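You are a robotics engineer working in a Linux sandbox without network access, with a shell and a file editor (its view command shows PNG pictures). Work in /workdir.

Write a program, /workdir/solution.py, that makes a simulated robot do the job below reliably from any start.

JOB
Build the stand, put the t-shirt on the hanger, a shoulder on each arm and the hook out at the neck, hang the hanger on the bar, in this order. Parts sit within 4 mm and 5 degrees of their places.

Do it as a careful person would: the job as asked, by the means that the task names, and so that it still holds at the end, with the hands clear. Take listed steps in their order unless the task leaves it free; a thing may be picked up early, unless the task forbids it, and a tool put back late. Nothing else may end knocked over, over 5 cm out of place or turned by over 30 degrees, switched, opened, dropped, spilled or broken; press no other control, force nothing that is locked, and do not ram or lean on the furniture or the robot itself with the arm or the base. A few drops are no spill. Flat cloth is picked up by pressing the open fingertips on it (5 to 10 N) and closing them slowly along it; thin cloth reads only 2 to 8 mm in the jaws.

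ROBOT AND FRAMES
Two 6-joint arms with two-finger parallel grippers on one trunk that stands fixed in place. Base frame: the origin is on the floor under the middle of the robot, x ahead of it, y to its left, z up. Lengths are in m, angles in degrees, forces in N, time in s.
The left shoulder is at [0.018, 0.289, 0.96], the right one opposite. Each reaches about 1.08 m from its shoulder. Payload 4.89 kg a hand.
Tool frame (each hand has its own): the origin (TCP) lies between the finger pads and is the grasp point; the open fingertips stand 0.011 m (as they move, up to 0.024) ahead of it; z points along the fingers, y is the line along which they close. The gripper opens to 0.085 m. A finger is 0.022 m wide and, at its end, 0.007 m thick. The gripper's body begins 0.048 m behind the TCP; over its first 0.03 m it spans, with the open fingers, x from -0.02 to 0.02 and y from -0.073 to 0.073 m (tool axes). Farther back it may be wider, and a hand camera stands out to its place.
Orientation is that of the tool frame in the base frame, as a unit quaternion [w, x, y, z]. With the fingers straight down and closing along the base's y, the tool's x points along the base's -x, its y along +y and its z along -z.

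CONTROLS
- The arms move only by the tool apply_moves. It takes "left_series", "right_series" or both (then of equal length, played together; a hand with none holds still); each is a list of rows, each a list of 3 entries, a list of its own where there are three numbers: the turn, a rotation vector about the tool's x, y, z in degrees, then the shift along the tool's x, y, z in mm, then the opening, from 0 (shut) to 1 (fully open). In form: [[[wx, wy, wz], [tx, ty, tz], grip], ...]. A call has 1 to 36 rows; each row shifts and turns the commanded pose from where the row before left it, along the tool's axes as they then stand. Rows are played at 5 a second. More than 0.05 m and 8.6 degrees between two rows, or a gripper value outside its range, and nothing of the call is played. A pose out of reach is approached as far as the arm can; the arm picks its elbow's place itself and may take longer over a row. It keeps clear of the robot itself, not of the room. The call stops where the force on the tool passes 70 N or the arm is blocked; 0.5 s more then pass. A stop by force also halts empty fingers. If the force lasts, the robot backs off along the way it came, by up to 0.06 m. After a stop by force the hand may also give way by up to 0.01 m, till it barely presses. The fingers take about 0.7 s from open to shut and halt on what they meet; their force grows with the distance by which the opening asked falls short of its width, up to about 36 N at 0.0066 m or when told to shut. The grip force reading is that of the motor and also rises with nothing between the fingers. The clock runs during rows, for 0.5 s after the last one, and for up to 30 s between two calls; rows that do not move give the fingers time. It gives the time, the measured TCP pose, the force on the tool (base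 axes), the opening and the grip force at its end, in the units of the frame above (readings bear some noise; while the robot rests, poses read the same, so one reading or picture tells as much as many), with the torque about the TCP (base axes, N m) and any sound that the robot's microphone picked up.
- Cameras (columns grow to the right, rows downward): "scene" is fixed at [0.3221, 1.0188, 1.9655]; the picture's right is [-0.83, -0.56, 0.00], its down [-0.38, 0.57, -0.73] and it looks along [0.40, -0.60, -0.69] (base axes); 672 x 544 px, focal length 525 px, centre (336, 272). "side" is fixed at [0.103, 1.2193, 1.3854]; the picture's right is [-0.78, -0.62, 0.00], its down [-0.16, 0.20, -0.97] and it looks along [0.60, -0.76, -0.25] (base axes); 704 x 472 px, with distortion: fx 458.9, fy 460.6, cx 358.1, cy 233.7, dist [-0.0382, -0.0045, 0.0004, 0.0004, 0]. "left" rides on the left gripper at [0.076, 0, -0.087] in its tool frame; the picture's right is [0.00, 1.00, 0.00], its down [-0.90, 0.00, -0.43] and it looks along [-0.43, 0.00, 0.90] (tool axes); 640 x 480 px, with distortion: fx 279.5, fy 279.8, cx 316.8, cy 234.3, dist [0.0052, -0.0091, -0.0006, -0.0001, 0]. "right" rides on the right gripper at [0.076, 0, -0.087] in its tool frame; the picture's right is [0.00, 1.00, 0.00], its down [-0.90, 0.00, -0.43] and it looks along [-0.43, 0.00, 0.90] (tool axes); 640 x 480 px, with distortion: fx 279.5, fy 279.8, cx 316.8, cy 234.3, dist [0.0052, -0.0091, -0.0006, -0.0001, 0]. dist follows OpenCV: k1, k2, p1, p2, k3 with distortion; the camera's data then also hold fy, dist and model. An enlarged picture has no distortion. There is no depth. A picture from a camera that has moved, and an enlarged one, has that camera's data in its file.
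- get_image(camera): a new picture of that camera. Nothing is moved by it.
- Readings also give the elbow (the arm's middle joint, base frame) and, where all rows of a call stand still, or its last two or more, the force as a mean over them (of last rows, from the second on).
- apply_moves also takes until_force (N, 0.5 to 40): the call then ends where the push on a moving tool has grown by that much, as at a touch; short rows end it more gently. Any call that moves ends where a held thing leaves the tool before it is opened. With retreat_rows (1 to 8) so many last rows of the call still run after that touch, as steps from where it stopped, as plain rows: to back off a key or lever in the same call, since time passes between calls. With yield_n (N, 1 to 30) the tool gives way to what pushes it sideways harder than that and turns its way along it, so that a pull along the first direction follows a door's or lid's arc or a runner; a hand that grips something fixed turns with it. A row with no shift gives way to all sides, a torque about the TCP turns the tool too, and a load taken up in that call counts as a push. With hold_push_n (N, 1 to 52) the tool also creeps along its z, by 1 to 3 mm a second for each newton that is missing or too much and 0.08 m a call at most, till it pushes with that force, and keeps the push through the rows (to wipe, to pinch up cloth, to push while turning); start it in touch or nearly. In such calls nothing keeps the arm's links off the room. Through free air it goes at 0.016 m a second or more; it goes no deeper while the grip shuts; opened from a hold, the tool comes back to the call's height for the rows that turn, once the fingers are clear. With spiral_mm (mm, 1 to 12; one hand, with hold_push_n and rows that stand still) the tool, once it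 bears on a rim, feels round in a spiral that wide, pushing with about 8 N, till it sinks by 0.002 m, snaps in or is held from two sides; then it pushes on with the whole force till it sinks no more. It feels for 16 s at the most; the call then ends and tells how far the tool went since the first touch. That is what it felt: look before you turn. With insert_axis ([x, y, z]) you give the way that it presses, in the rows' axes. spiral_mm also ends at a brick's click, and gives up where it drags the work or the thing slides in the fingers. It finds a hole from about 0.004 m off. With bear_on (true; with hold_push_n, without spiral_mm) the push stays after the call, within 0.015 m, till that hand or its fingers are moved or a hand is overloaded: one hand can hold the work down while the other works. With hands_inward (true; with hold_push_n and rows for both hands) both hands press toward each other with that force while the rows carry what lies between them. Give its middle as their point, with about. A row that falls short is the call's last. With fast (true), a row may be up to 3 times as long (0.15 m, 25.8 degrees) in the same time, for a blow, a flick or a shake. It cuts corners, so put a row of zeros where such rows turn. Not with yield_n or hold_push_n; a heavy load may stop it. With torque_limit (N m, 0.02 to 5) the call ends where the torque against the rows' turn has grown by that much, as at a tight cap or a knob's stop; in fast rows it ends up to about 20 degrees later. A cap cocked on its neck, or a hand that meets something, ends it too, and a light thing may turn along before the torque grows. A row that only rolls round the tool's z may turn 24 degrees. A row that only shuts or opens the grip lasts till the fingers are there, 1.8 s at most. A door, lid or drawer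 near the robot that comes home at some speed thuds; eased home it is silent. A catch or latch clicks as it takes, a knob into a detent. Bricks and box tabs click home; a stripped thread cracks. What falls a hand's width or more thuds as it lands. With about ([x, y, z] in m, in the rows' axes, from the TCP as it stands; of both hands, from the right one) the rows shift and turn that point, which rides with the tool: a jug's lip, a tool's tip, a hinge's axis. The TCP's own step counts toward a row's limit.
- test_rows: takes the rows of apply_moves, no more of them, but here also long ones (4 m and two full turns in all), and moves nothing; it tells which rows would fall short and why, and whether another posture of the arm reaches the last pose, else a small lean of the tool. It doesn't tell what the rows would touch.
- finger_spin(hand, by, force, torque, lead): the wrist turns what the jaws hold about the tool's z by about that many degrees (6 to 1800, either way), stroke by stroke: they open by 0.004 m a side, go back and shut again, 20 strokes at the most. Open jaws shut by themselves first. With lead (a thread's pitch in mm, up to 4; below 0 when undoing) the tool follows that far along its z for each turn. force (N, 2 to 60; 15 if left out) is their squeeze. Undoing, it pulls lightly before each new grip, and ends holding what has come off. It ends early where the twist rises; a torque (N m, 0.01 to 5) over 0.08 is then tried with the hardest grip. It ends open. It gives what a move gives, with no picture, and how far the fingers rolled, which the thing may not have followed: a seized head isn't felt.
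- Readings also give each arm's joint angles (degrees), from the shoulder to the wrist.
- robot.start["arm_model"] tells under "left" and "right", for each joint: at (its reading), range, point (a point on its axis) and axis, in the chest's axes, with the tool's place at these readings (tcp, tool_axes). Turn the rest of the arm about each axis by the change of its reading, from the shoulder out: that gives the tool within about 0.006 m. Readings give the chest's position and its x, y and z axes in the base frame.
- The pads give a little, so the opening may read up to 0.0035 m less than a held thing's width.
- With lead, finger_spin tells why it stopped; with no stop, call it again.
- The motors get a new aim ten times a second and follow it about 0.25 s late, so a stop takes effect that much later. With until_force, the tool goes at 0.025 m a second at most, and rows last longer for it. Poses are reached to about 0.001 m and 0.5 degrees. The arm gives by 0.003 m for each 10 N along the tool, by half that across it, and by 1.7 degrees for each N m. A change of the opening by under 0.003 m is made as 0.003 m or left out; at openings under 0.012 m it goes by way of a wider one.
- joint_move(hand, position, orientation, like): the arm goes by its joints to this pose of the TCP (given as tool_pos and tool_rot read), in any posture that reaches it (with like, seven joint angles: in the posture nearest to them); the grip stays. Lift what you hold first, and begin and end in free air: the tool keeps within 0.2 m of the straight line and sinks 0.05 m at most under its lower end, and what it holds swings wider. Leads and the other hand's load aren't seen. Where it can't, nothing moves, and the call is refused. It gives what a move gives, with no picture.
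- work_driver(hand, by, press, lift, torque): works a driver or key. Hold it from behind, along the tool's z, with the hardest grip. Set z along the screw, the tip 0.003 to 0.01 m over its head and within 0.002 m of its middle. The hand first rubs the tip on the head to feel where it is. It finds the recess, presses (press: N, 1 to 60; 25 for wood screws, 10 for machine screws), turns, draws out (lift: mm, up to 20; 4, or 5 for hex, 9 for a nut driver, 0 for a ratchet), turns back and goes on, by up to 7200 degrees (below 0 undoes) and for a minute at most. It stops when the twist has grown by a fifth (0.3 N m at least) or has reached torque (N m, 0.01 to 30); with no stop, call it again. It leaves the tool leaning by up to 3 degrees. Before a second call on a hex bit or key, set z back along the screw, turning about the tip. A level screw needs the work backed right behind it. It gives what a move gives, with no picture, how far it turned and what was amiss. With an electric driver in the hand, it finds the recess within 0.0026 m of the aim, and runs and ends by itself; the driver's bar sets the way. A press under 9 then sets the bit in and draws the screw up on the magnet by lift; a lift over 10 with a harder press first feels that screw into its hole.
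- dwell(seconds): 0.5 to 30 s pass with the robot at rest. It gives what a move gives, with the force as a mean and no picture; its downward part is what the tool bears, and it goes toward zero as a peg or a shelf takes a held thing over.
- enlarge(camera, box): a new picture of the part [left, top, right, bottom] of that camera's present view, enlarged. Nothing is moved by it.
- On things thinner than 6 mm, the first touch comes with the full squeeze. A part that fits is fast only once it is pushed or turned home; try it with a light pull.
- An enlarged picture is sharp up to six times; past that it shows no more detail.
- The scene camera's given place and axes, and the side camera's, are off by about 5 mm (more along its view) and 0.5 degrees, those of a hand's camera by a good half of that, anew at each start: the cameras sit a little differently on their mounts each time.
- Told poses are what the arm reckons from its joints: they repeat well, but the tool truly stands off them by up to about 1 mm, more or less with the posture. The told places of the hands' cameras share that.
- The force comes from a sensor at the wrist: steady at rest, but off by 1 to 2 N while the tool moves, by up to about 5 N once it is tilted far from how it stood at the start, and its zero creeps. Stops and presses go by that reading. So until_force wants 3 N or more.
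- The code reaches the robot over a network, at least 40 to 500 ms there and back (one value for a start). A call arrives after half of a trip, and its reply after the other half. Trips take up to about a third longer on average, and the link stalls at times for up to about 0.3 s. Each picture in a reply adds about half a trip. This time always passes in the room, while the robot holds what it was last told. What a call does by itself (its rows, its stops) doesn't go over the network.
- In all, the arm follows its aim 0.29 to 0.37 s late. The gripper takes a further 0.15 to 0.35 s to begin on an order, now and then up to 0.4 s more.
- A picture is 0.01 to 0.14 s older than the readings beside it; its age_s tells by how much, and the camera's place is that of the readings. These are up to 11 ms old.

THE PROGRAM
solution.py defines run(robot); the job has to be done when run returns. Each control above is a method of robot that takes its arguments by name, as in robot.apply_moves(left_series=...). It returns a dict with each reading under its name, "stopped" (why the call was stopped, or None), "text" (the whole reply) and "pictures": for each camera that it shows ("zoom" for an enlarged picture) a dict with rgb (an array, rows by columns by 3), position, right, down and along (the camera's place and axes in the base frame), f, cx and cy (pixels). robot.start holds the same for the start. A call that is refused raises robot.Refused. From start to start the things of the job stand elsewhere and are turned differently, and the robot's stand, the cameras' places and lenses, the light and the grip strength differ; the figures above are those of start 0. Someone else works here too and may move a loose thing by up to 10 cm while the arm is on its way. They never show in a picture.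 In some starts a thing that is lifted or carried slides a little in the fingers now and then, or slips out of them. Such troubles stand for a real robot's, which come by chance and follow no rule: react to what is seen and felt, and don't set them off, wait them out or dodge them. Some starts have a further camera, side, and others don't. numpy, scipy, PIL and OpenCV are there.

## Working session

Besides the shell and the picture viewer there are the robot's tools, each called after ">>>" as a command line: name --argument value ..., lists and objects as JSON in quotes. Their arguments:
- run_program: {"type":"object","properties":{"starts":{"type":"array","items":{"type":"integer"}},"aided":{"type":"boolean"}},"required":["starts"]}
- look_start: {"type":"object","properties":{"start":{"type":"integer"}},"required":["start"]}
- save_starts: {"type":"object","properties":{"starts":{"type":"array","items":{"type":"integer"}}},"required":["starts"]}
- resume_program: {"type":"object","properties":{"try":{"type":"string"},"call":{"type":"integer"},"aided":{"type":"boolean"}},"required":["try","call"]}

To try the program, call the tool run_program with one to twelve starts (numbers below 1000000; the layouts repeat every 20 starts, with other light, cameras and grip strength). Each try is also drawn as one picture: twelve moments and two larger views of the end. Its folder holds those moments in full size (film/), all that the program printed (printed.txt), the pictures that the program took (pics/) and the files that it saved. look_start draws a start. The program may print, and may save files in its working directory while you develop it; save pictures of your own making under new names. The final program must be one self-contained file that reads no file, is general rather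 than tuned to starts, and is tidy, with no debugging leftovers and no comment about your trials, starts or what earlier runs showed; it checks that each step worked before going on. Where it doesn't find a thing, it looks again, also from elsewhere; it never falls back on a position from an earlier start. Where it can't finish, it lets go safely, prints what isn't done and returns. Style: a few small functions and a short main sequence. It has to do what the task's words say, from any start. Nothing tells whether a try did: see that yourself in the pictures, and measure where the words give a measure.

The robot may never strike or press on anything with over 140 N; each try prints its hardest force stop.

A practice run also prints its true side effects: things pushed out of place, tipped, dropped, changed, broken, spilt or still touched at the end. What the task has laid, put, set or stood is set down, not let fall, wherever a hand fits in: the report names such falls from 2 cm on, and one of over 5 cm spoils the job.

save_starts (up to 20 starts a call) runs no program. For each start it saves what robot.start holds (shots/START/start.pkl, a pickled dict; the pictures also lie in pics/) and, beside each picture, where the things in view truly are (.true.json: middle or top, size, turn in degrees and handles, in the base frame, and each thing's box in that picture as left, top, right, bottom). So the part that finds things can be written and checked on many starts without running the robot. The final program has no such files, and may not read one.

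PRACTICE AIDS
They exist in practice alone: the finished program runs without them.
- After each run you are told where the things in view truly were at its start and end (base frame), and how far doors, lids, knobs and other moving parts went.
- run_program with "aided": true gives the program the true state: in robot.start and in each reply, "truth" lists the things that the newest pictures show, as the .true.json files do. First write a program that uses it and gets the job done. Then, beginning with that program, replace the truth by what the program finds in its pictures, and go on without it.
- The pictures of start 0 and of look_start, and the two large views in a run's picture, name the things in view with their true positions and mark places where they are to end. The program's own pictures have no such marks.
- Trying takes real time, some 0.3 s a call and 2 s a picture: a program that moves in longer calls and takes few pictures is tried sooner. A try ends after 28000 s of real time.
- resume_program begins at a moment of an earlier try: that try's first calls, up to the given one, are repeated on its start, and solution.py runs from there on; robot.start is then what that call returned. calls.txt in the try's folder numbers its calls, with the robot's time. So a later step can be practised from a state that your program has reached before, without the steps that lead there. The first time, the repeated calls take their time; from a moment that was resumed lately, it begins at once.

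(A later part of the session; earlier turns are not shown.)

>>> run_program --starts '[20,24,26,59,1,10,11,16,5,12,13,2]' --aided true

```text
start 20: the program ran to its end; ended at 946 s after 396 calls; force stops 0; side effects: cr bar is still touched; picture: runs/024_start20/film.png
truly, at the start (base frame, m): rail base middle [0.857, 0.092, 0.751], turned -95.0 degrees; steel tube middle [0.738, -0.258, 0.746], turned -75.0 degrees; steel tube middle [0.761, -0.339, 0.746], turned -75.0 degrees; tube joiner middle [0.641, -0.144, 0.758], turned 121.0 degrees; side hook middle [0.751, 0.409, 0.731], turned 107.0 degrees; post head middle [0.58, 0.334, 0.756], turned -23.0 degrees; steel tube middle [0.75, -0.299, 0.746], turned -75.0 degrees; steel tube middle [0.772, -0.38, 0.746], turned -75.0 degrees; tube joiner middle [0.595, -0.09, 0.758], turned 6.0 degrees; side hook middle [0.598, 0.137, 0.731], turned -121.0 degrees; post head middle [0.575, 0.261, 0.756], turned 61.0 degrees; top bar middle [0.783, -0.42, 0.746], turned 15.0 degrees; end knob middle [0.626, 0.056, 0.732], turned 62.0 degrees; end knob middle [0.639, 0.269, 0.732], turned 76.0 degrees; t-shirt middle [0.629, 0.54, 0.755], its own corners (two of the hem, then the upper outer ends) [[0.596, 0.523, 0.734], [0.562, 0.552, 0.721], [0.607, 0.495, 0.721], [0.542, 0.607, 0.721]], the middle of its top edge [0.671, 0.555, 0.722], 15% lying open; hanger middle [0.955, 0.56, 0.742], turned -83.0 degrees
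truly, at the end (base frame, m): rail base middle [0.857, 0.092, 0.751], turned -96.0 degrees; steel tube middle [0.876, 0.291, 0.899], turned 95.0 degrees; steel tube middle [0.876, 0.291, 1.24], turned -21.0 degrees; tube joiner middle [0.837, -0.107, 1.07], turned 114.0 degrees; side hook middle [0.835, -0.133, 1.117], turned -94.0 degrees; post head middle [0.817, -0.06, 0.744], turned -69.0 degrees; steel tube middle [0.837, -0.107, 0.899], turned -82.0 degrees; steel tube middle [0.837, -0.108, 1.24], turned -83.0 degrees; tube joiner middle [0.876, 0.291, 1.07], turned 37.0 degrees; side hook middle [0.804, 0.363, 0.731], turned -165.0 degrees; post head middle [0.877, 0.291, 1.409], turned 74.0 degrees; top bar middle [0.653, 0.5, 1.101], turned 180.0 degrees; end knob middle [0.626, 0.056, 0.732], turned 62.0 degrees; end knob middle [0.639, 0.269, 0.732], turned 76.0 degrees; t-shirt middle [0.629, 0.54, 0.755], its own corners (two of the hem, then the upper outer ends) [[0.596, 0.523, 0.734], [0.562, 0.552, 0.721], [0.607, 0.495, 0.721], [0.542, 0.607, 0.721]], the middle of its top edge [0.671, 0.555, 0.722], 15% lying open; hanger middle [0.955, 0.56, 0.742], turned -83.0 degrees

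start 24: the program ran to its end; ended at 1324 s after 553 calls; force stops 0; side effects: cr bar on the floor; picture: runs/024_start24/film.png
truly, at the start (base frame, m): rail base middle [0.903, 0.053, 0.751], turned -89.0 degrees; steel tube middle [0.798, -0.306, 0.746], turned -73.0 degrees; steel tube middle [0.823, -0.387, 0.746], turned -73.0 degrees; tube joiner middle [0.692, 0.142, 0.758], turned -144.0 degrees; side hook middle [0.766, 0.363, 0.731], turned -19.0 degrees; post head middle [0.738, 0.077, 0.756], turned 136.0 degrees; steel tube middle [0.811, -0.346, 0.746], turned -73.0 degrees; steel tube middle [0.835, -0.427, 0.746], turned -73.0 degrees; tube joiner middle [0.628, -0.214, 0.758], turned 175.0 degrees; side hook middle [0.702, 0.224, 0.731], turned -145.0 degrees; post head middle [0.597, 0.065, 0.756], turned -86.0 degrees; top bar middle [0.847, -0.467, 0.746], turned 17.0 degrees; end knob middle [0.613, 0.303, 0.732], turned -159.0 degrees; end knob middle [0.607, 0.23, 0.732], turned 34.0 degrees; t-shirt middle [0.679, 0.49, 0.755], its own corners (two of the hem, then the upper outer ends) [[0.646, 0.473, 0.734], [0.612, 0.502, 0.721], [0.657, 0.445, 0.721], [0.592, 0.557, 0.721]], the middle of its top edge [0.721, 0.505, 0.722], 15% lying open; hanger middle [1.018, 0.514, 0.742], turned -68.0 degrees
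truly, at the end (base frame, m): rail base middle [0.903, 0.053, 0.751], turned -90.0 degrees; steel tube middle [0.901, 0.253, 0.899], turned -11.0 degrees; steel tube middle [0.902, 0.254, 1.24], turned -14.0 degrees; tube joiner middle [0.902, 0.254, 1.07], turned -133.0 degrees; side hook middle [0.905, -0.172, 1.117], turned -91.0 degrees; post head middle [0.905, -0.148, 1.409], turned 115.0 degrees; steel tube middle [0.905, -0.147, 0.899], turned -83.0 degrees; steel tube middle [0.905, -0.147, 1.24], turned -82.0 degrees; tube joiner middle [0.905, -0.147, 1.07], turned 174.0 degrees; side hook middle [0.9, 0.279, 1.118], turned 94.0 degrees; post head middle [0.903, 0.255, 1.409], turned -70.0 degrees; top bar middle [0.037, 0.385, 0.008], turned 133.0 degrees; end knob middle [0.597, 0.33, 0.732], turned 115.0 degrees; end knob middle [0.607, 0.23, 0.732], turned 34.0 degrees; t-shirt middle [0.679, 0.49, 0.754], its own corners (two of the hem, then the upper outer ends) [[0.646, 0.473, 0.734], [0.612, 0.502, 0.721], [0.657, 0.445, 0.721], [0.592, 0.557, 0.721]], the middle of its top edge [0.721, 0.505, 0.722], 15% lying open; hanger middle [1.018, 0.514, 0.742], turned -68.0 degrees

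start 26: the program ran to its end; ended at 1230 s after 526 calls; force stops 0; side effects: cr hook2 on the floor; picture: runs/024_start26/film.png
truly, at the start (base frame, m): rail base middle [0.947, -0.068, 0.751], turned -85.0 degrees; steel tube middle [0.824, -0.35, 0.746], turned -92.0 degrees; steel tube middle [0.82, -0.433, 0.746], turned -92.0 degrees; tube joiner middle [0.763, -0.196, 0.758], turned 134.0 degrees; side hook middle [0.676, 0.257, 0.731], turned -161.0 degrees; post head middle [0.666, -0.204, 0.756], turned 33.0 degrees; steel tube middle [0.822, -0.391, 0.746], turned -92.0 degrees; steel tube middle [0.819, -0.475, 0.746], turned -92.0 degrees; tube joiner middle [0.695, -0.109, 0.758], turned 95.0 degrees; side hook middle [0.73, 0.014, 0.731], turned -164.0 degrees; post head middle [0.61, 0.024, 0.756], turned 55.0 degrees; top bar middle [0.817, -0.517, 0.746], turned -2.0 degrees; end knob middle [0.83, 0.294, 0.732], turned 112.0 degrees; end knob middle [0.679, 0.164, 0.732], turned -95.0 degrees; t-shirt middle [0.729, 0.39, 0.755], its own corners (two of the hem, then the upper outer ends) [[0.696, 0.373, 0.734], [0.662, 0.402, 0.721], [0.707, 0.345, 0.721], [0.642, 0.457, 0.721]], the middle of its top edge [0.771, 0.405, 0.722], 15% lying open; hanger middle [1.007, 0.406, 0.742], turned -90.0 degrees
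truly, at the end (base frame, m): rail base middle [0.948, -0.068, 0.751], turned -85.0 degrees; steel tube middle [0.927, 0.13, 0.9], turned -29.0 degrees; steel tube middle [0.916, 0.124, 1.24], turned -32.0 degrees; tube joiner middle [0.966, -0.267, 1.07], turned 124.0 degrees; side hook middle [0.767, 0.173, 0.728], turned 87.0 degrees; post head middle [0.666, -0.204, 0.756], turned 33.0 degrees; steel tube middle [0.966, -0.267, 0.899], turned -93.0 degrees; steel tube middle [0.965, -0.267, 1.24], turned -92.0 degrees; tube joiner middle [0.924, 0.128, 1.07], turned 115.0 degrees; side hook middle [0.611, 0.513, 0.009], turned -179.0 degrees; post head middle [0.61, 0.024, 0.756], turned 55.0 degrees; top bar middle [0.817, -0.514, 0.746], turned -2.0 degrees; end knob middle [0.83, 0.294, 0.732], turned 112.0 degrees; end knob middle [0.644, 0.156, 0.732], turned 170.0 degrees; t-shirt middle [0.729, 0.39, 0.755], its own corners (two of the hem, then the upper outer ends) [[0.696, 0.373, 0.734], [0.662, 0.402, 0.721], [0.707, 0.345, 0.721], [0.642, 0.457, 0.721]], the middle of its top edge [0.771, 0.405, 0.722], 15% lying open; hanger middle [1.007, 0.406, 0.742], turned -90.0 degrees

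start 59: the program ran to its end; ended at 1186 s after 574 calls; force stops 0; side effects: none; picture: runs/024_start59/film.png
truly, at the start (base frame, m): rail base middle [0.939, -0.061, 0.751], turned -91.0 degrees; steel tube middle [0.951, -0.386, 0.746], turned -107.0 degrees; steel tube middle [0.926, -0.466, 0.746], turned -107.0 degrees; tube joiner middle [0.661, -0.293, 0.758], turned -12.0 degrees; side hook middle [0.733, 0.158, 0.731], turned -161.0 degrees; post head middle [0.722, -0.18, 0.756], turned -165.0 degrees; steel tube middle [0.939, -0.426, 0.746], turned -107.0 degrees; steel tube middle [0.914, -0.506, 0.746], turned -107.0 degrees; tube joiner middle [0.736, -0.322, 0.758], turned -112.0 degrees; side hook middle [0.725, 0.093, 0.731], turned -163.0 degrees; post head middle [0.744, -0.087, 0.756], turned -109.0 degrees; top bar middle [0.901, -0.546, 0.746], turned -17.0 degrees; end knob middle [0.614, 0.078, 0.732], turned 86.0 degrees; end knob middle [0.741, -0.034, 0.732], turned 30.0 degrees; t-shirt middle [0.729, 0.39, 0.755], its own corners (two of the hem, then the upper outer ends) [[0.696, 0.373, 0.734], [0.662, 0.402, 0.721], [0.707, 0.345, 0.721], [0.642, 0.457, 0.721]], the middle of its top edge [0.771, 0.405, 0.722], 15% lying open; hanger middle [0.985, 0.389, 0.742], turned -86.0 degrees
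truly, at the end (base frame, m): rail base middle [0.939, -0.061, 0.751], turned -91.0 degrees; steel tube middle [0.943, 0.14, 0.899], turned -48.0 degrees; steel tube middle [0.934, -0.26, 0.899], turned 111.0 degrees; tube joiner middle [0.943, 0.139, 1.07], turned 20.0 degrees; side hook middle [0.733, 0.158, 0.731], turned -161.0 degrees; post head middle [0.722, -0.18, 0.756], turned -165.0 degrees; steel tube middle [0.674, -0.2, 0.728], turned 50.0 degrees; steel tube middle [0.943, 0.14, 1.24], turned -49.0 degrees; tube joiner middle [0.934, -0.261, 1.07], turned -107.0 degrees; side hook middle [0.725, 0.093, 0.731], turned -163.0 degrees; post head middle [0.744, -0.087, 0.756], turned -109.0 degrees; top bar middle [0.902, -0.545, 0.746], turned -18.0 degrees; end knob middle [0.614, 0.078, 0.732], turned 86.0 degrees; end knob middle [0.741, -0.034, 0.732], turned 30.0 degrees; t-shirt middle [0.729, 0.39, 0.755], its own corners (two of the hem, then the upper outer ends) [[0.696, 0.373, 0.734], [0.662, 0.402, 0.721], [0.707, 0.345, 0.721], [0.642, 0.457, 0.721]], the middle of its top edge [0.771, 0.405, 0.722], 15% lying open; hanger middle [0.985, 0.389, 0.742], turned -86.0 degrees

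start 1: the program ran to its end; ended at 166 s after 100 calls; force stops 1, the hardest at 95 N; side effects: cr hanger is still touched; cr top is still touched; picture: runs/024_start1/film.png
truly, at the start (base frame, m): rail base middle [0.846, -0.191, 0.751], turned -90.0 degrees; steel tube middle [0.82, -0.505, 0.746], turned -100.0 degrees; steel tube middle [0.805, -0.588, 0.746], turned -100.0 degrees; tube joiner middle [0.551, -0.188, 0.758], turned -159.0 degrees; side hook middle [0.736, 0.078, 0.731], turned 166.0 degrees; post head middle [0.603, -0.012, 0.756], turned -25.0 degrees; steel tube middle [0.812, -0.547, 0.746], turned -100.0 degrees; steel tube middle [0.797, -0.629, 0.746], turned -100.0 degrees; tube joiner middle [0.631, -0.283, 0.758], turned 46.0 degrees; side hook middle [0.606, -0.069, 0.731], turned -164.0 degrees; post head middle [0.571, -0.258, 0.756], turned 177.0 degrees; top bar middle [0.79, -0.671, 0.746], turned -10.0 degrees; end knob middle [0.754, 0.193, 0.732], turned -142.0 degrees; end knob middle [0.625, -0.143, 0.732], turned 176.0 degrees; t-shirt middle [0.629, 0.29, 0.755], its own corners (two of the hem, then the upper outer ends) [[0.596, 0.273, 0.734], [0.562, 0.302, 0.721], [0.607, 0.245, 0.721], [0.542, 0.357, 0.721]], the middle of its top edge [0.671, 0.305, 0.722], 15% lying open; hanger middle [0.984, 0.307, 0.742], turned -97.0 degrees
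truly, at the end (base frame, m): rail base middle [0.846, -0.191, 0.751], turned -90.0 degrees; steel tube middle [0.82, -0.505, 0.746], turned -100.0 degrees; steel tube middle [0.805, -0.588, 0.746], turned -100.0 degrees; tube joiner middle [0.551, -0.188, 0.758], turned -159.0 degrees; side hook middle [0.736, 0.078, 0.731], turned 166.0 degrees; post head middle [0.603, -0.012, 0.756], turned -25.0 degrees; steel tube middle [0.812, -0.547, 0.746], turned -100.0 degrees; steel tube middle [0.797, -0.629, 0.746], turned -100.0 degrees; tube joiner middle [0.631, -0.283, 0.758], turned 46.0 degrees; side hook middle [0.606, -0.069, 0.731], turned -164.0 degrees; post head middle [0.571, -0.258, 0.756], turned 177.0 degrees; top bar middle [0.79, -0.671, 0.746], turned -10.0 degrees; end knob middle [0.751, 0.196, 0.732], turned 148.0 degrees; end knob middle [0.625, -0.143, 0.732], turned 176.0 degrees; t-shirt middle [0.456, -0.054, 0.983], its own corners (two of the hem, then the upper outer ends) [[0.474, -0.048, 0.723], [0.395, -0.044, 0.734], [0.428, -0.112, 1.023], [0.484, -0.119, 0.945]], the middle of its top edge [0.479, -0.051, 1.251], 8% lying open; hanger middle [0.52, 0.005, 1.174], turned 61.0 degrees

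start 10: the program ran to its end; ended at 141 s after 76 calls; force stops 0; side effects: cr hanger is still touched; cr top is still touched; picture: runs/024_start10/film.png
truly, at the start (base frame, m): rail base middle [0.913, -0.038, 0.751], turned -94.0 degrees; steel tube middle [0.789, -0.389, 0.746], turned -86.0 degrees; steel tube middle [0.796, -0.473, 0.746], turned -86.0 degrees; tube joiner middle [0.566, -0.222, 0.758], turned -100.0 degrees; side hook middle [0.654, 0.189, 0.731], turned 110.0 degrees; post head middle [0.604, -0.005, 0.756], turned -42.0 degrees; steel tube middle [0.792, -0.431, 0.746], turned -86.0 degrees; steel tube middle [0.799, -0.515, 0.746], turned -86.0 degrees; tube joiner middle [0.672, -0.149, 0.758], turned 15.0 degrees; side hook middle [0.722, 0.036, 0.731], turned -66.0 degrees; post head middle [0.649, -0.308, 0.756], turned 75.0 degrees; top bar middle [0.802, -0.556, 0.746], turned 4.0 degrees; end knob middle [0.735, 0.206, 0.732], turned 78.0 degrees; end knob middle [0.621, 0.059, 0.732], turned -176.0 degrees; t-shirt middle [0.679, 0.39, 0.755], its own corners (two of the hem, then the upper outer ends) [[0.646, 0.373, 0.734], [0.612, 0.402, 0.721], [0.657, 0.345, 0.721], [0.592, 0.457, 0.721]], the middle of its top edge [0.721, 0.405, 0.722], 15% lying open; hanger middle [0.997, 0.413, 0.742], turned -96.0 degrees
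truly, at the end (base frame, m): rail base middle [0.913, -0.038, 0.751], turned -94.0 degrees; steel tube middle [0.789, -0.389, 0.746], turned -86.0 degrees; steel tube middle [0.796, -0.473, 0.746], turned -86.0 degrees; tube joiner middle [0.566, -0.222, 0.758], turned -100.0 degrees; side hook middle [0.654, 0.189, 0.731], turned 110.0 degrees; post head middle [0.604, -0.005, 0.756], turned -42.0 degrees; steel tube middle [0.792, -0.431, 0.746], turned -86.0 degrees; steel tube middle [0.799, -0.515, 0.746], turned -86.0 degrees; tube joiner middle [0.672, -0.149, 0.758], turned 15.0 degrees; side hook middle [0.722, 0.036, 0.731], turned -66.0 degrees; post head middle [0.649, -0.308, 0.756], turned 75.0 degrees; top bar middle [0.802, -0.556, 0.746], turned 4.0 degrees; end knob middle [0.735, 0.206, 0.732], turned 78.0 degrees; end knob middle [0.621, 0.059, 0.732], turned -176.0 degrees; t-shirt middle [0.47, -0.041, 0.949], its own corners (two of the hem, then the upper outer ends) [[0.484, -0.038, 0.667], [0.458, -0.069, 0.694], [0.418, -0.114, 0.997], [0.54, -0.047, 0.911]], the middle of its top edge [0.494, -0.033, 1.224], 9% lying open; hanger middle [0.607, 0.089, 1.232], turned -170.0 degrees

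start 11: the program ran to its end; ended at 86 s after 50 calls; force stops 0; side effects: cr top is still touched; picture: runs/024_start11/film.png
truly, at the start (base frame, m): rail base middle [0.901, -0.022, 0.751], turned -84.0 degrees; steel tube middle [0.722, -0.319, 0.746], turned -95.0 degrees; steel tube middle [0.714, -0.403, 0.746], turned -95.0 degrees; tube joiner middle [0.579, -0.046, 0.758], turned 108.0 degrees; side hook middle [0.661, 0.289, 0.731], turned -171.0 degrees; post head middle [0.693, 0.211, 0.756], turned 38.0 degrees; steel tube middle [0.718, -0.361, 0.746], turned -95.0 degrees; steel tube middle [0.71, -0.445, 0.746], turned -95.0 degrees; tube joiner middle [0.602, -0.229, 0.758], turned 92.0 degrees; side hook middle [0.688, 0.061, 0.731], turned 152.0 degrees; post head middle [0.602, 0.065, 0.756], turned 39.0 degrees; top bar middle [0.706, -0.486, 0.746], turned -5.0 degrees; end knob middle [0.708, -0.043, 0.732], turned -41.0 degrees; end knob middle [0.599, -0.147, 0.732], turned -152.0 degrees; t-shirt middle [0.679, 0.44, 0.755], its own corners (two of the hem, then the upper outer ends) [[0.646, 0.423, 0.734], [0.612, 0.452, 0.721], [0.657, 0.395, 0.721], [0.592, 0.507, 0.721]], the middle of its top edge [0.721, 0.455, 0.722], 15% lying open; hanger middle [0.92, 0.479, 0.742], turned -98.0 degrees
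truly, at the end (base frame, m): rail base middle [0.901, -0.022, 0.751], turned -84.0 degrees; steel tube middle [0.722, -0.319, 0.746], turned -95.0 degrees; steel tube middle [0.714, -0.403, 0.746], turned -95.0 degrees; tube joiner middle [0.579, -0.046, 0.758], turned 108.0 degrees; side hook middle [0.661, 0.289, 0.731], turned -171.0 degrees; post head middle [0.693, 0.211, 0.756], turned 38.0 degrees; steel tube middle [0.718, -0.361, 0.746], turned -95.0 degrees; steel tube middle [0.71, -0.445, 0.746], turned -95.0 degrees; tube joiner middle [0.602, -0.229, 0.758], turned 92.0 degrees; side hook middle [0.688, 0.061, 0.731], turned 152.0 degrees; post head middle [0.602, 0.065, 0.756], turned 39.0 degrees; top bar middle [0.706, -0.486, 0.746], turned -5.0 degrees; end knob middle [0.708, -0.043, 0.732], turned -41.0 degrees; end knob middle [0.599, -0.147, 0.732], turned -152.0 degrees; t-shirt middle [0.565, 0.154, 1.064], its own corners (two of the hem, then the upper outer ends) [[0.575, 0.152, 0.982], [0.561, 0.199, 0.798], [0.538, 0.12, 0.827], [0.578, 0.159, 1.358]], the middle of its top edge [0.623, 0.115, 1.073], 10% lying open; hanger middle [0.92, 0.479, 0.742], turned -98.0 degrees

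start 16: the program ran to its end; ended at 91 s after 50 calls; force stops 0; side effects: cr top is still touched; picture: runs/024_start16/film.png
truly, at the start (base frame, m): rail base middle [0.915, 0.01, 0.751], turned -88.0 degrees; steel tube middle [0.781, -0.299, 0.746], turned -99.0 degrees; steel tube middle [0.768, -0.382, 0.746], turned -99.0 degrees; tube joiner middle [0.606, -0.146, 0.758], turned -57.0 degrees; side hook middle [0.582, 0.128, 0.731], turned -69.0 degrees; post head middle [0.633, 0.003, 0.756], turned -35.0 degrees; steel tube middle [0.774, -0.34, 0.746], turned -99.0 degrees; steel tube middle [0.761, -0.423, 0.746], turned -99.0 degrees; tube joiner middle [0.713, -0.148, 0.758], turned -42.0 degrees; side hook middle [0.704, 0.043, 0.731], turned 68.0 degrees; post head middle [0.673, -0.062, 0.756], turned -80.0 degrees; top bar middle [0.755, -0.465, 0.746], turned -9.0 degrees; end knob middle [0.742, 0.278, 0.732], turned 118.0 degrees; end knob middle [0.713, 0.193, 0.732], turned -64.0 degrees; t-shirt middle [0.679, 0.44, 0.755], its own corners (two of the hem, then the upper outer ends) [[0.646, 0.423, 0.734], [0.612, 0.452, 0.721], [0.657, 0.395, 0.721], [0.592, 0.507, 0.721]], the middle of its top edge [0.721, 0.455, 0.722], 15% lying open; hanger middle [0.967, 0.482, 0.742], turned -101.0 degrees
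truly, at the end (base frame, m): rail base middle [0.915, 0.01, 0.751], turned -88.0 degrees; steel tube middle [0.781, -0.299, 0.746], turned -99.0 degrees; steel tube middle [0.768, -0.382, 0.746], turned -99.0 degrees; tube joiner middle [0.606, -0.146, 0.758], turned -57.0 degrees; side hook middle [0.582, 0.128, 0.731], turned -69.0 degrees; post head middle [0.633, 0.003, 0.756], turned -35.0 degrees; steel tube middle [0.774, -0.34, 0.746], turned -99.0 degrees; steel tube middle [0.761, -0.423, 0.746], turned -99.0 degrees; tube joiner middle [0.713, -0.148, 0.758], turned -42.0 degrees; side hook middle [0.704, 0.043, 0.731], turned 68.0 degrees; post head middle [0.673, -0.062, 0.756], turned -80.0 degrees; top bar middle [0.755, -0.465, 0.746], turned -9.0 degrees; end knob middle [0.742, 0.278, 0.732], turned 118.0 degrees; end knob middle [0.713, 0.193, 0.732], turned -64.0 degrees; t-shirt middle [0.554, 0.151, 1.093], its own corners (two of the hem, then the upper outer ends) [[0.513, 0.16, 1.009], [0.55, 0.204, 0.824], [0.578, 0.082, 0.855], [0.561, 0.158, 1.372]], the middle of its top edge [0.602, 0.151, 1.109], 10% lying open; hanger middle [0.967, 0.482, 0.742], turned -101.0 degrees

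start 5: the program ran to its end; ended at 98 s after 50 calls; force stops 0; side effects: cr top is still touched; picture: runs/024_start5/film.png
truly, at the start (base frame, m): rail base middle [0.908, -0.017, 0.751], turned -83.0 degrees; steel tube middle [0.872, -0.32, 0.746], turned -98.0 degrees; steel tube middle [0.861, -0.403, 0.746], turned -98.0 degrees; tube joiner middle [0.694, 0.034, 0.758], turned 9.0 degrees; side hook middle [0.615, 0.236, 0.731], turned -180.0 degrees; post head middle [0.614, -0.2, 0.756], turned 49.0 degrees; steel tube middle [0.867, -0.361, 0.746], turned -98.0 degrees; steel tube middle [0.856, -0.444, 0.746], turned -98.0 degrees; tube joiner middle [0.613, -0.261, 0.758], turned -115.0 degrees; side hook middle [0.623, 0.055, 0.731], turned -76.0 degrees; post head middle [0.714, -0.09, 0.756], turned 58.0 degrees; top bar middle [0.85, -0.486, 0.746], turned -8.0 degrees; end knob middle [0.699, -0.149, 0.732], turned -68.0 degrees; end knob middle [0.773, 0.318, 0.732], turned 126.0 degrees; t-shirt middle [0.679, 0.44, 0.755], its own corners (two of the hem, then the upper outer ends) [[0.646, 0.423, 0.734], [0.612, 0.452, 0.721], [0.657, 0.395, 0.721], [0.592, 0.507, 0.721]], the middle of its top edge [0.721, 0.455, 0.722], 15% lying open; hanger middle [0.959, 0.437, 0.742], turned -82.0 degrees
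truly, at the end (base frame, m): rail base middle [0.908, -0.017, 0.751], turned -83.0 degrees; steel tube middle [0.872, -0.32, 0.746], turned -98.0 degrees; steel tube middle [0.861, -0.403, 0.746], turned -98.0 degrees; tube joiner middle [0.694, 0.034, 0.758], turned 9.0 degrees; side hook middle [0.615, 0.236, 0.731], turned -180.0 degrees; post head middle [0.614, -0.2, 0.756], turned 49.0 degrees; steel tube middle [0.867, -0.361, 0.746], turned -98.0 degrees; steel tube middle [0.856, -0.444, 0.746], turned -98.0 degrees; tube joiner middle [0.613, -0.261, 0.758], turned -115.0 degrees; side hook middle [0.623, 0.055, 0.731], turned -76.0 degrees; post head middle [0.714, -0.09, 0.756], turned 58.0 degrees; top bar middle [0.85, -0.486, 0.746], turned -8.0 degrees; end knob middle [0.699, -0.149, 0.732], turned -68.0 degrees; end knob middle [0.773, 0.318, 0.732], turned 126.0 degrees; t-shirt middle [0.56, 0.148, 1.077], its own corners (two of the hem, then the upper outer ends) [[0.557, 0.164, 0.991], [0.567, 0.206, 0.811], [0.535, 0.092, 0.837], [0.567, 0.149, 1.351]], the middle of its top edge [0.597, 0.126, 1.088], 10% lying open; hanger middle [0.959, 0.437, 0.742], turned -82.0 degrees

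start 12: the program ran to its end; ended at 152 s after 77 calls; force stops 0; side effects: cr hanger is still touched; cr top is still touched; picture: runs/024_start12/film.png
truly, at the start (base frame, m): rail base middle [0.888, 0.003, 0.751], turned -86.0 degrees; steel tube middle [0.799, -0.341, 0.746], turned -98.0 degrees; steel tube middle [0.787, -0.424, 0.746], turned -98.0 degrees; tube joiner middle [0.667, -0.083, 0.758], turned 2.0 degrees; side hook middle [0.581, 0.193, 0.731], turned 139.0 degrees; post head middle [0.707, 0.103, 0.756], turned -75.0 degrees; steel tube middle [0.793, -0.382, 0.746], turned -98.0 degrees; steel tube middle [0.78, -0.465, 0.746], turned -98.0 degrees; tube joiner middle [0.575, -0.275, 0.758], turned 94.0 degrees; side hook middle [0.624, 0.071, 0.731], turned -159.0 degrees; post head middle [0.625, -0.149, 0.756], turned -9.0 degrees; top bar middle [0.774, -0.507, 0.746], turned -8.0 degrees; end knob middle [0.726, 0.284, 0.732], turned -157.0 degrees; end knob middle [0.705, 0.003, 0.732], turned -31.0 degrees; t-shirt middle [0.679, 0.44, 0.755], its own corners (two of the hem, then the upper outer ends) [[0.646, 0.423, 0.734], [0.612, 0.452, 0.721], [0.657, 0.395, 0.721], [0.592, 0.507, 0.721]], the middle of its top edge [0.721, 0.455, 0.722], 15% lying open; hanger middle [1.012, 0.449, 0.742], turned -88.0 degrees
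truly, at the end (base frame, m): rail base middle [0.888, 0.003, 0.751], turned -86.0 degrees; steel tube middle [0.799, -0.341, 0.746], turned -98.0 degrees; steel tube middle [0.787, -0.424, 0.746], turned -98.0 degrees; tube joiner middle [0.667, -0.083, 0.758], turned 2.0 degrees; side hook middle [0.581, 0.192, 0.731], turned 136.0 degrees; post head middle [0.707, 0.103, 0.756], turned -75.0 degrees; steel tube middle [0.793, -0.382, 0.746], turned -98.0 degrees; steel tube middle [0.78, -0.465, 0.746], turned -98.0 degrees; tube joiner middle [0.575, -0.275, 0.758], turned 94.0 degrees; side hook middle [0.624, 0.068, 0.731], turned -151.0 degrees; post head middle [0.625, -0.148, 0.756], turned -9.0 degrees; top bar middle [0.774, -0.507, 0.746], turned -8.0 degrees; end knob middle [0.726, 0.284, 0.732], turned -157.0 degrees; end knob middle [0.708, 0.007, 0.732], turned 40.0 degrees; t-shirt middle [0.477, -0.042, 0.949], its own corners (two of the hem, then the upper outer ends) [[0.484, -0.06, 0.668], [0.461, -0.027, 0.695], [0.553, -0.074, 0.999], [0.481, -0.077, 0.911]], the middle of its top edge [0.485, -0.041, 1.224], 8% lying open; hanger middle [0.612, 0.086, 1.225], turned -172.0 degrees

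start 13: the program ran to its end; ended at 76 s after 50 calls; force stops 0; side effects: cr top is still touched; picture: runs/024_start13/film.png
truly, at the start (base frame, m): rail base middle [0.927, -0.067, 0.751], turned -91.0 degrees; steel tube middle [0.936, -0.385, 0.746], turned -106.0 degrees; steel tube middle [0.913, -0.466, 0.746], turned -106.0 degrees; tube joiner middle [0.685, -0.362, 0.758], turned -106.0 degrees; side hook middle [0.693, 0.154, 0.731], turned 17.0 degrees; post head middle [0.763, 0.026, 0.756], turned 8.0 degrees; steel tube middle [0.925, -0.425, 0.746], turned -106.0 degrees; steel tube middle [0.902, -0.506, 0.746], turned -106.0 degrees; tube joiner middle [0.672, -0.178, 0.758], turned -143.0 degrees; side hook middle [0.675, -0.056, 0.731], turned -11.0 degrees; post head middle [0.659, -0.288, 0.756], turned 102.0 degrees; top bar middle [0.89, -0.546, 0.746], turned -16.0 degrees; end knob middle [0.594, -0.068, 0.732], turned 83.0 degrees; end knob middle [0.696, -0.113, 0.732], turned 77.0 degrees; t-shirt middle [0.729, 0.39, 0.755], its own corners (two of the hem, then the upper outer ends) [[0.696, 0.373, 0.734], [0.662, 0.402, 0.721], [0.707, 0.345, 0.721], [0.642, 0.457, 0.721]], the middle of its top edge [0.771, 0.405, 0.722], 15% lying open; hanger middle [0.999, 0.378, 0.742], turned -78.0 degrees
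truly, at the end (base frame, m): rail base middle [0.927, -0.067, 0.751], turned -91.0 degrees; steel tube middle [0.936, -0.385, 0.746], turned -106.0 degrees; steel tube middle [0.913, -0.466, 0.746], turned -106.0 degrees; tube joiner middle [0.685, -0.362, 0.758], turned -106.0 degrees; side hook middle [0.693, 0.154, 0.731], turned 17.0 degrees; post head middle [0.763, 0.026, 0.756], turned 8.0 degrees; steel tube middle [0.925, -0.425, 0.746], turned -106.0 degrees; steel tube middle [0.902, -0.506, 0.746], turned -106.0 degrees; tube joiner middle [0.672, -0.178, 0.758], turned -143.0 degrees; side hook middle [0.675, -0.056, 0.731], turned -11.0 degrees; post head middle [0.659, -0.288, 0.756], turned 102.0 degrees; top bar middle [0.89, -0.546, 0.746], turned -16.0 degrees; end knob middle [0.594, -0.068, 0.732], turned 83.0 degrees; end knob middle [0.696, -0.113, 0.732], turned 77.0 degrees; t-shirt middle [0.565, 0.152, 1.064], its own corners (two of the hem, then the upper outer ends) [[0.579, 0.151, 0.983], [0.554, 0.183, 0.8], [0.55, 0.082, 0.828], [0.577, 0.16, 1.361]], the middle of its top edge [0.638, 0.132, 1.076], 11% lying open; hanger middle [0.999, 0.378, 0.742], turned -78.0 degrees

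start 2: the program ran to its end; ended at 86 s after 50 calls; force stops 0; side effects: cr top is still touched; picture: runs/024_start2/film.png
truly, at the start (base frame, m): rail base middle [0.882, -0.073, 0.751], turned -90.0 degrees; steel tube middle [0.805, -0.381, 0.746], turned -87.0 degrees; steel tube middle [0.809, -0.465, 0.746], turned -87.0 degrees; tube joiner middle [0.645, 0.21, 0.758], turned -97.0 degrees; side hook middle [0.748, 0.222, 0.731], turned 15.0 degrees; post head middle [0.697, -0.27, 0.756], turned 82.0 degrees; steel tube middle [0.807, -0.423, 0.746], turned -87.0 degrees; steel tube middle [0.811, -0.507, 0.746], turned -87.0 degrees; tube joiner middle [0.678, -0.11, 0.758], turned -131.0 degrees; side hook middle [0.686, -0.001, 0.731], turned -130.0 degrees; post head middle [0.703, -0.16, 0.756], turned 147.0 degrees; top bar middle [0.814, -0.548, 0.746], turned 3.0 degrees; end knob middle [0.597, 0.116, 0.732], turned -60.0 degrees; end knob middle [0.824, 0.264, 0.732], turned 96.0 degrees; t-shirt middle [0.729, 0.39, 0.755], its own corners (two of the hem, then the upper outer ends) [[0.696, 0.373, 0.734], [0.662, 0.402, 0.721], [0.707, 0.345, 0.721], [0.642, 0.457, 0.721]], the middle of its top edge [0.771, 0.405, 0.722], 15% lying open; hanger middle [1.046, 0.401, 0.742], turned -88.0 degrees
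truly, at the end (base frame, m): rail base middle [0.882, -0.073, 0.751], turned -90.0 degrees; steel tube middle [0.805, -0.381, 0.746], turned -87.0 degrees; steel tube middle [0.809, -0.465, 0.746], turned -87.0 degrees; tube joiner middle [0.645, 0.21, 0.758], turned -97.0 degrees; side hook middle [0.748, 0.222, 0.731], turned 15.0 degrees; post head middle [0.697, -0.27, 0.756], turned 82.0 degrees; steel tube middle [0.807, -0.423, 0.746], turned -87.0 degrees; steel tube middle [0.811, -0.507, 0.746], turned -87.0 degrees; tube joiner middle [0.678, -0.11, 0.758], turned -131.0 degrees; side hook middle [0.686, -0.001, 0.731], turned -130.0 degrees; post head middle [0.703, -0.16, 0.756], turned 147.0 degrees; top bar middle [0.814, -0.548, 0.746], turned 3.0 degrees; end knob middle [0.597, 0.116, 0.732], turned -60.0 degrees; end knob middle [0.824, 0.264, 0.732], turned 96.0 degrees; t-shirt middle [0.567, 0.147, 1.07], its own corners (two of the hem, then the upper outer ends) [[0.576, 0.162, 0.99], [0.558, 0.189, 0.806], [0.59, 0.083, 0.834], [0.585, 0.15, 1.35]], the middle of its top edge [0.626, 0.118, 1.073], 10% lying open; hanger middle [1.046, 0.401, 0.742], turned -88.0 degrees
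```

```bash
cd /workdir; for n in 1 10 12 11 16 5 13 2; do echo "== $n"; grep -v "cal \|entry" runs/024_start$n/log.txt | cut -c2-230; done
```

```text
== 1
07:52:10 t=35.1] sleeve err [-1,-5,-1] yaw 136 
07:56:50 t=55.5] up gaps 0.002 0.0852 F [ 2.3  1.6 -0.3] neckR [21,2,144] 
07:58:26 t=59.0] neck az -53 off [-6,2,6] 
07:58:26 t=59.0] neck err [-2,1,-4] end [46,2,16] 
07:59:24 t=61.5] b gaps 0.002 0.0231 F [1.7 1.1 1.3] neckR [3,7,58] 
08:00:45 t=64.7] c gaps 0.002 0.0231 F [2.  2.  0.4] neckR [-55,3,3] 
08:02:07 t=67.1] d gaps 0.002 0.0 F [2.2 1.3 1.1] neckR [-54,1,2] 
08:03:43 t=71.8] !! the right hand missed the collar 
08:05:44 t=76.4] neck az -49 off [-5,8,4] 
08:05:44 t=76.4] neck err [-10,0,-5] end [38,9,14] 
08:06:40 t=78.9] b gaps 0.002 0.0227 F [1.2 0.1 1.2] neckR [10,8,58] 
08:08:04 t=82.1] c gaps 0.002 0.0227 F [2.  1.4 1.5] neckR [-38,-3,-8] 
08:09:16 t=84.3] d gaps 0.002 0.0016 F [2.3 1.1 1.2] neckR [-39,-6,-8] 
08:12:55 t=92.7] hung gaps 0.0516 0.0016 F [0.  1.1 1.3] neckR [-23,21,26] 
08:18:18 t=106.6] pick left hanger 1.00 err [-1,1,1] y-97 t90 gap 0.0064 #3:0.72
08:20:46 t=113.8] e gaps 0.0064 0.0016 F [-1.1  0.6  0.2] neckR [-22,21,26] hanger [-1,-1,1] tilt 164/166 yaw 45.0 neckH [199,-3,-109] #4:0.24 #5:0.19
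08:21:21 t=118.2] f gaps 0.0064 0.0016 F [-1.4  0.8  0.4] neckR [-9,23,25] hanger [0,-2,0] tilt 163/165 yaw 45.0 neckH [153,7,-120] 
08:22:02 t=121.1] g gaps 0.0064 0.0016 F [ 0.2 -1.  -0.3] neckR [-6,15,29] hanger [-0,-2,1] tilt 143/145 yaw 45.0 neckH [45,7,-127] 
08:23:11 t=126.6] h gaps 0.0064 0.0016 F [ 0.7  0.6 -0.3] neckR [-10,15,32] hanger [-1,-0,-0] tilt 50/52 yaw -137.0 neckH [-120,13,-184] 
08:23:11 t=126.6] !! the hanger did not go into the neck 
08:26:19 t=137.6] e gaps 0.0064 0.0016 F [-0.8  0.2  2.7] neckR [-24,23,25] hanger [-0,0,1] tilt 164/166 yaw 46.0 neckH [204,-15,-106] #6:0.23 #7:0.15
08:26:54 t=142.2] f gaps 0.0064 0.0016 F [-1.3  0.2  2.2] neckR [-23,24,25] hanger [-0,0,1] tilt 163/165 yaw 47.0 neckH [151,-13,-116] 
08:27:39 t=145.7] g gaps 0.0064 0.0016 F [ 0.5  0.9 -0.1] neckR [-29,1,34] hanger [-1,-1,1] tilt 143/145 yaw 46.0 neckH [45,-17,-114] 
08:28:43 t=151.2] h gaps 0.0104 0.0016 F [13.9 11.7 -3.7] neckR [-46,-4,30] hanger [-12,1,-19] tilt 80/53 yaw 161.0 neckH [-93,-11,-146] 
08:29:28 t=155.7] i gaps 0.0048 0.0016 F [ 7.7  7.  -3.5] neckR [-51,-5,31] hanger [-16,0,-22] tilt 82/52 yaw -165.0 neckH [-102,-7,-149] 
08:30:13 t=159.3] j gaps 0.0088 0.0016 F [11.4  9.3 -8. ] neckR [-54,-3,29] hanger [-25,-0,-19] tilt 82/43 yaw -166.0 neckH [-144,-6,-102] 
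08:30:42 t=162.3] k gaps 0.0179 0.0016 F [  7.9   7.9 -10. ] neckR [-55,-3,32] hanger [-41,1,-11] tilt 93/32 yaw 109.0 neckH [-173,-5,-44] 
08:31:17 t=165.5]    stop stopped in row 10 (left hand): the force on the tool passed its limit at 95 N (the readings are from after the [] 
08:31:17 t=165.5] !! GAVE UP the collar does not follow: stopped in row 10 (left hand): the force on the tool passed its limit at 95 N (the readings are from after the stop); the commanded pose is now the measured one 
== 10
07:51:23 t=37.5] sleeve err [-1,-6,-1] yaw 136 
07:56:20 t=57.9] up gaps 0.002 0.0853 F [ 0.   1.  -5.8] neckR [23,1,139] 
07:57:50 t=61.3] neck az -54 off [-4,-2,4] 
07:57:50 t=61.3] neck err [-5,3,-3] end [42,1,21] 
07:59:07 t=64.5] b gaps 0.002 0.0228 F [ 0.7  1.3 -6.5] neckR [4,6,56] 
08:00:36 t=67.8] c gaps 0.002 0.0228 F [ 0.6  1.4 -6. ] neckR [-42,-3,5] 
08:01:53 t=69.9] d gaps 0.002 0.0015 F [ 1.1  1.4 -6.6] neckR [-42,-6,4] 
08:06:10 t=79.6] hung gaps 0.0517 0.0015 F [-0.9  0.3  0.3] neckR [-18,24,29] 
08:09:59 t=93.9] pick left hanger 1.00 err [-0,-0,1] y-96 t90 gap 0.0069 #3:0.73
08:12:45 t=102.3] e gaps 0.0069 0.0015 F [-0.7  0.1  0.1] neckR [-17,24,29] hanger [-1,0,1] tilt 165/165 yaw 45.0 neckH [203,-10,-111] #4:0.25 #5:0.16
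08:13:35 t=106.4] f gaps 0.0069 0.0015 F [-0.8  0.7  0.4] neckR [-17,24,29] hanger [-2,-0,2] tilt 166/165 yaw 45.0 neckH [150,-10,-117] 
08:15:01 t=109.7] g gaps 0.0069 0.0015 F [-0.1 -0.1  0. ] neckR [-26,9,38] hanger [-1,-0,1] tilt 146/145 yaw 45.0 neckH [41,-8,-111] 
08:17:22 t=115.0] h gaps 0.0048 0.0015 F [ 5.2  4.3 -2.8] neckR [-47,-5,32] hanger [-17,-1,-19] tilt 83/53 yaw 157.0 neckH [-96,-10,-150] 
08:17:22 t=115.0] !! the hanger did not go into the neck 
08:20:30 t=126.8] e gaps 0.0043 0.0015 F [-1.7  1.  -1. ] neckR [-25,21,32] hanger [-10,-4,-21] tilt 172/165 yaw 58.0 neckH [199,-9,-109] #6:0.21 #7:0.16
08:20:55 t=131.1] f gaps 0.0043 0.0015 F [-1.9  0.9 -1. ] neckR [-27,20,32] hanger [-10,-3,-21] tilt 172/165 yaw 59.0 neckH [143,-6,-114] 
08:21:27 t=133.9] g gaps 0.0043 0.0015 F [-0.6  0.4 -0.1] neckR [-27,-5,42] hanger [-10,-5,-21] tilt 165/145 yaw 59.0 neckH [48,-21,-113] 
08:22:30 t=140.2] h gaps 0.0043 0.0015 F [ 0.2 -0.4 -1.3] neckR [-20,-9,42] hanger [-9,-5,-20] tilt 74/52 yaw -170.0 neckH [-105,-11,-180] 
08:22:30 t=140.2] !! GAVE UP the hanger did not go into the neck 
== 12
07:51:56 t=37.4] sleeve err [23,-185,-1] yaw -129 
07:56:53 t=58.2] up gaps 0.0016 0.0851 F [ 2.3 -3.1  0.5] neckR [27,11,151] 
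07:58:56 t=62.9] neck az -48 off [-5,9,-1] 
07:58:56 t=62.9] neck err [-27,-2,-18] end [15,5,11] 
07:59:47 t=65.5] b gaps 0.0016 0.0227 F [ 1.9 -4.2  1.6] neckR [-1,8,54] 
08:01:21 t=69.0] c gaps 0.0016 0.0227 F [ 2.2 -4.1  2.1] neckR [-44,-2,-1] 
08:02:42 t=71.4] d gaps 0.0016 0.0016 F [ 2.2 -4.1  1.9] neckR [-44,-6,-2] 
08:06:44 t=81.1] hung gaps 0.0515 0.0016 F [ 0.4  1.7 -0.8] neckR [-21,20,33] 
08:10:43 t=96.5] pick left hanger 1.00 err [2,1,1] y-88 t90 gap 0.0067 #3:0.76
08:15:28 t=111.0] e gaps 0.0067 0.0016 F [ 0.5  1.7 -0.4] neckR [-21,20,34] hanger [0,1,1] tilt 154/156 yaw 45.0 neckH [206,-9,-104] #4:0.25 #5:0.16
08:16:20 t=115.9] f gaps 0.0067 0.0016 F [ 0.4  1.1 -1.3] neckR [-22,18,35] hanger [1,1,0] tilt 154/155 yaw 47.0 neckH [152,-9,-111] 
08:17:24 t=118.7] g gaps 0.0067 0.0016 F [ 0.1  0.8 -0.9] neckR [-27,11,38] hanger [1,1,-0] tilt 144/145 yaw 46.0 neckH [40,-8,-110] 
08:19:13 t=124.6] h gaps 0.0048 0.0016 F [ 6.4  4.6 -2.1] neckR [-51,-5,33] hanger [-11,0,-26] tilt 79/53 yaw 166.0 neckH [-95,-9,-150] 
08:19:13 t=124.6] !! the hanger did not go into the neck 
08:21:42 t=136.5] e gaps 0.0045 0.0016 F [ 0.6  2.7 -1.4] neckR [-14,5,37] hanger [-5,-11,-24] tilt 160/155 yaw 64.0 neckH [227,-17,-119] #6:0.22 #7:0.14
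08:22:06 t=141.4] f gaps 0.0045 0.0016 F [ 0.8  2.6 -2. ] neckR [-14,5,38] hanger [-4,-11,-24] tilt 160/155 yaw 65.0 neckH [176,-16,-124] 
08:22:55 t=145.0] g gaps 0.0045 0.0016 F [-0.4  1.2 -0.5] neckR [-18,-8,40] hanger [-5,-12,-24] tilt 155/145 yaw 66.0 neckH [60,-19,-119] 
08:24:05 t=150.9] h gaps 0.0045 0.0016 F [ 0.  -0.3 -0.9] neckR [-8,-8,41] hanger [-5,-11,-25] tilt 70/52 yaw -172.0 neckH [-114,-11,-191] 
08:24:05 t=150.9] !! GAVE UP the hanger did not go into the neck 
== 11
07:51:56 t=35.3] sleeve err [12,-198,-1] yaw -129 
07:56:42 t=54.6] up gaps 0.0018 0.0851 F [-2.3 -0.2 -0.1] neckR [20,9,160] 
07:57:53 t=57.8] neck az -38 off [2,16,-1] 
07:57:53 t=57.8] neck err [-25,-5,-21] end [20,16,-6] 
07:58:50 t=60.4] b gaps 0.0018 0.0234 F [-3.  -0.4 -0.2] neckR [-0,10,54] 
08:00:03 t=63.6] c gaps 0.0018 0.0234 F [-3.4 -0.5 -0.1] neckR [-67,9,7] 
08:01:07 t=65.5] d gaps 0.0018 0.0 F [-3.5 -0.3 -0.2] neckR [-67,9,7] 
08:02:28 t=69.7] !! the right hand missed the collar 
08:03:55 t=74.0] neck az -36 off [3,17,-1] 
08:03:55 t=74.0] neck Failed('the neck is not in sight') 
08:04:49 t=76.4] b gaps 0.0018 0.0227 F [-2.7 -0.4  0.2] neckR [-0,9,56] 
08:06:05 t=79.5] c gaps 0.0018 0.0227 F [-3.4  0.   0. ] neckR [-67,10,8] 
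08:06:57 t=81.3] d gaps 0.0018 0.0 F [-3.5 -0.1  0. ] neckR [-67,9,6] 
08:08:14 t=85.6] !! GAVE UP the right hand missed the collar 
== 16
07:51:57 t=36.2] sleeve err [9,-3,-1] yaw 132 
07:58:36 t=56.8] up gaps 0.0035 0.0853 F [-0.4  0.  -0.5] neckR [-8,59,140] 
08:00:39 t=60.4] neck az 6 off [-31,50,36] 
08:00:39 t=60.4] neck Failed('the neck is not in sight') 
08:02:07 t=62.9] b gaps 0.0035 0.0232 F [ 0.7 -2.2 -1.7] neckR [-7,16,69] 
08:04:25 t=66.5] c gaps 0.0035 0.0232 F [ 0.3  0.  -2.1] neckR [-73,34,-11] 
08:06:04 t=68.6] d gaps 0.0035 0.0 F [ 0.2 -0.5 -2.2] neckR [-70,29,-14] 
08:08:16 t=73.2] !! the right hand missed the collar 
08:10:58 t=77.8] neck az -40 off [-11,24,39] 
08:10:58 t=77.8] neck Failed('the neck is not in sight') 
08:12:17 t=80.3] b gaps 0.0035 0.0227 F [-0.2 -0.3 -2.4] neckR [-8,22,70] 
08:14:07 t=83.6] c gaps 0.0035 0.0227 F [ 0.2 -1.1 -2.4] neckR [-71,38,-3] 
08:15:43 t=86.0] d gaps 0.0035 0.0 F [-0.2 -1.6 -3.1] neckR [-70,34,-5] 
08:17:37 t=90.8] !! GAVE UP the right hand missed the collar 
== 5
07:51:26 t=38.8] sleeve err [11,1,-1] yaw 131 
07:57:46 t=60.1] up gaps 0.0027 0.0853 F [-0.1  1.   2.1] neckR [12,41,142] 
07:59:41 t=64.2] neck az -47 off [-24,31,16] 
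07:59:41 t=64.2] neck Failed('the two views of the neck disagree') 
08:00:56 t=67.0] b gaps 0.0027 0.0227 F [-0.9  1.2  2.2] neckR [-4,11,73] 
08:02:42 t=70.6] c gaps 0.0027 0.0227 F [-1.4  2.   2.7] neckR [-68,31,18] 
08:04:23 t=73.0] d gaps 0.0027 0.0 F [-1.3  1.6  2.8] neckR [-63,25,9] 
08:06:38 t=78.3] !! the right hand missed the collar 
08:09:03 t=83.5] neck az -39 off [-21,33,14] 
08:09:03 t=83.5] neck Failed('the neck is not in sight') 
08:10:17 t=86.3] b gaps 0.0027 0.0227 F [-0.5  0.9  2.7] neckR [-5,15,66] 
08:11:49 t=89.7] c gaps 0.0027 0.0227 F [-1.3  1.2  2.8] neckR [-69,28,18] 
08:13:13 t=92.2] d gaps 0.0027 0.0 F [-1.1  1.3  2.5] neckR [-65,22,6] 
08:15:13 t=97.6] !! GAVE UP the right hand missed the collar 
== 13
07:51:13 t=31.6] sleeve err [266,59,-1] yaw 66 
07:56:05 t=51.0] up gaps 0.002 0.0853 F [-1.6  0.   0.1] neckR [9,8,177] 
07:56:54 t=53.6] neck az -18 off [18,30,2] 
07:56:54 t=53.6] neck err [-6,-1,-3] end [36,7,28] 
07:57:40 t=55.6] b gaps 0.002 0.0228 F [-2.3  0.4  0.1] neckR [6,9,57] 
07:58:47 t=58.1] c gaps 0.002 0.0228 F [-2.   0.4 -0.2] neckR [-39,7,5] 
07:59:23 t=59.5] d gaps 0.002 0.0 F [-2.1  0.2  0.2] neckR [-38,1,-1] 
08:00:27 t=62.6] !! the right hand missed the collar 
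08:02:00 t=66.3] neck az -18 off [16,30,2] 
08:02:00 t=66.3] neck Failed('the neck is not in sight') 
08:02:42 t=68.3] b gaps 0.002 0.0228 F [-1.9 -0.1  0.1] neckR [1,8,54] 
08:03:48 t=70.8] c gaps 0.002 0.0228 F [-1.7  0.5 -0.1] neckR [-46,10,3] 
08:04:43 t=72.5] d gaps 0.002 0.0 F [-2.2  0.4 -0.4] neckR [-45,7,0] 
08:05:52 t=75.8] !! GAVE UP the right hand missed the collar 
== 2
07:52:18 t=34.6] sleeve err [-0,-8,-1] yaw 137 
07:57:31 t=55.4] up gaps 0.002 0.0853 F [-1.8  0.4  2. ] neckR [6,20,182] 
07:58:59 t=58.5] neck az -6 off [18,43,1] 
07:58:59 t=58.5] neck err [35,16,128] end [79,38,107] 
08:00:01 t=61.0] b gaps 0.002 0.0232 F [-3.7  0.5  2.5] neckR [-4,21,63] 
08:01:36 t=64.0] c gaps 0.002 0.0232 F [-3.3  0.8  1.8] neckR [-76,50,3] 
08:02:38 t=65.8] d gaps 0.002 0.0 F [-3.3  1.   1.9] neckR [-74,46,2] 
08:04:12 t=69.8] !! the right hand missed the collar 
08:06:05 t=74.1] neck az -17 off [11,33,-1] 
08:06:05 t=74.1] neck Failed('the neck is not in sight') 
08:07:04 t=76.5] b gaps 0.002 0.0227 F [-4.3  1.4  2.4] neckR [-1,13,52] 
08:08:29 t=79.5] c gaps 0.002 0.0227 F [-4.5  2.1  2.5] neckR [-72,44,8] 
08:09:35 t=81.5] d gaps 0.002 0.0 F [-4.1  1.8  2.2] neckR [-71,40,6] 
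08:11:01 t=85.5] !! GAVE UP the right hand missed the collar 
```

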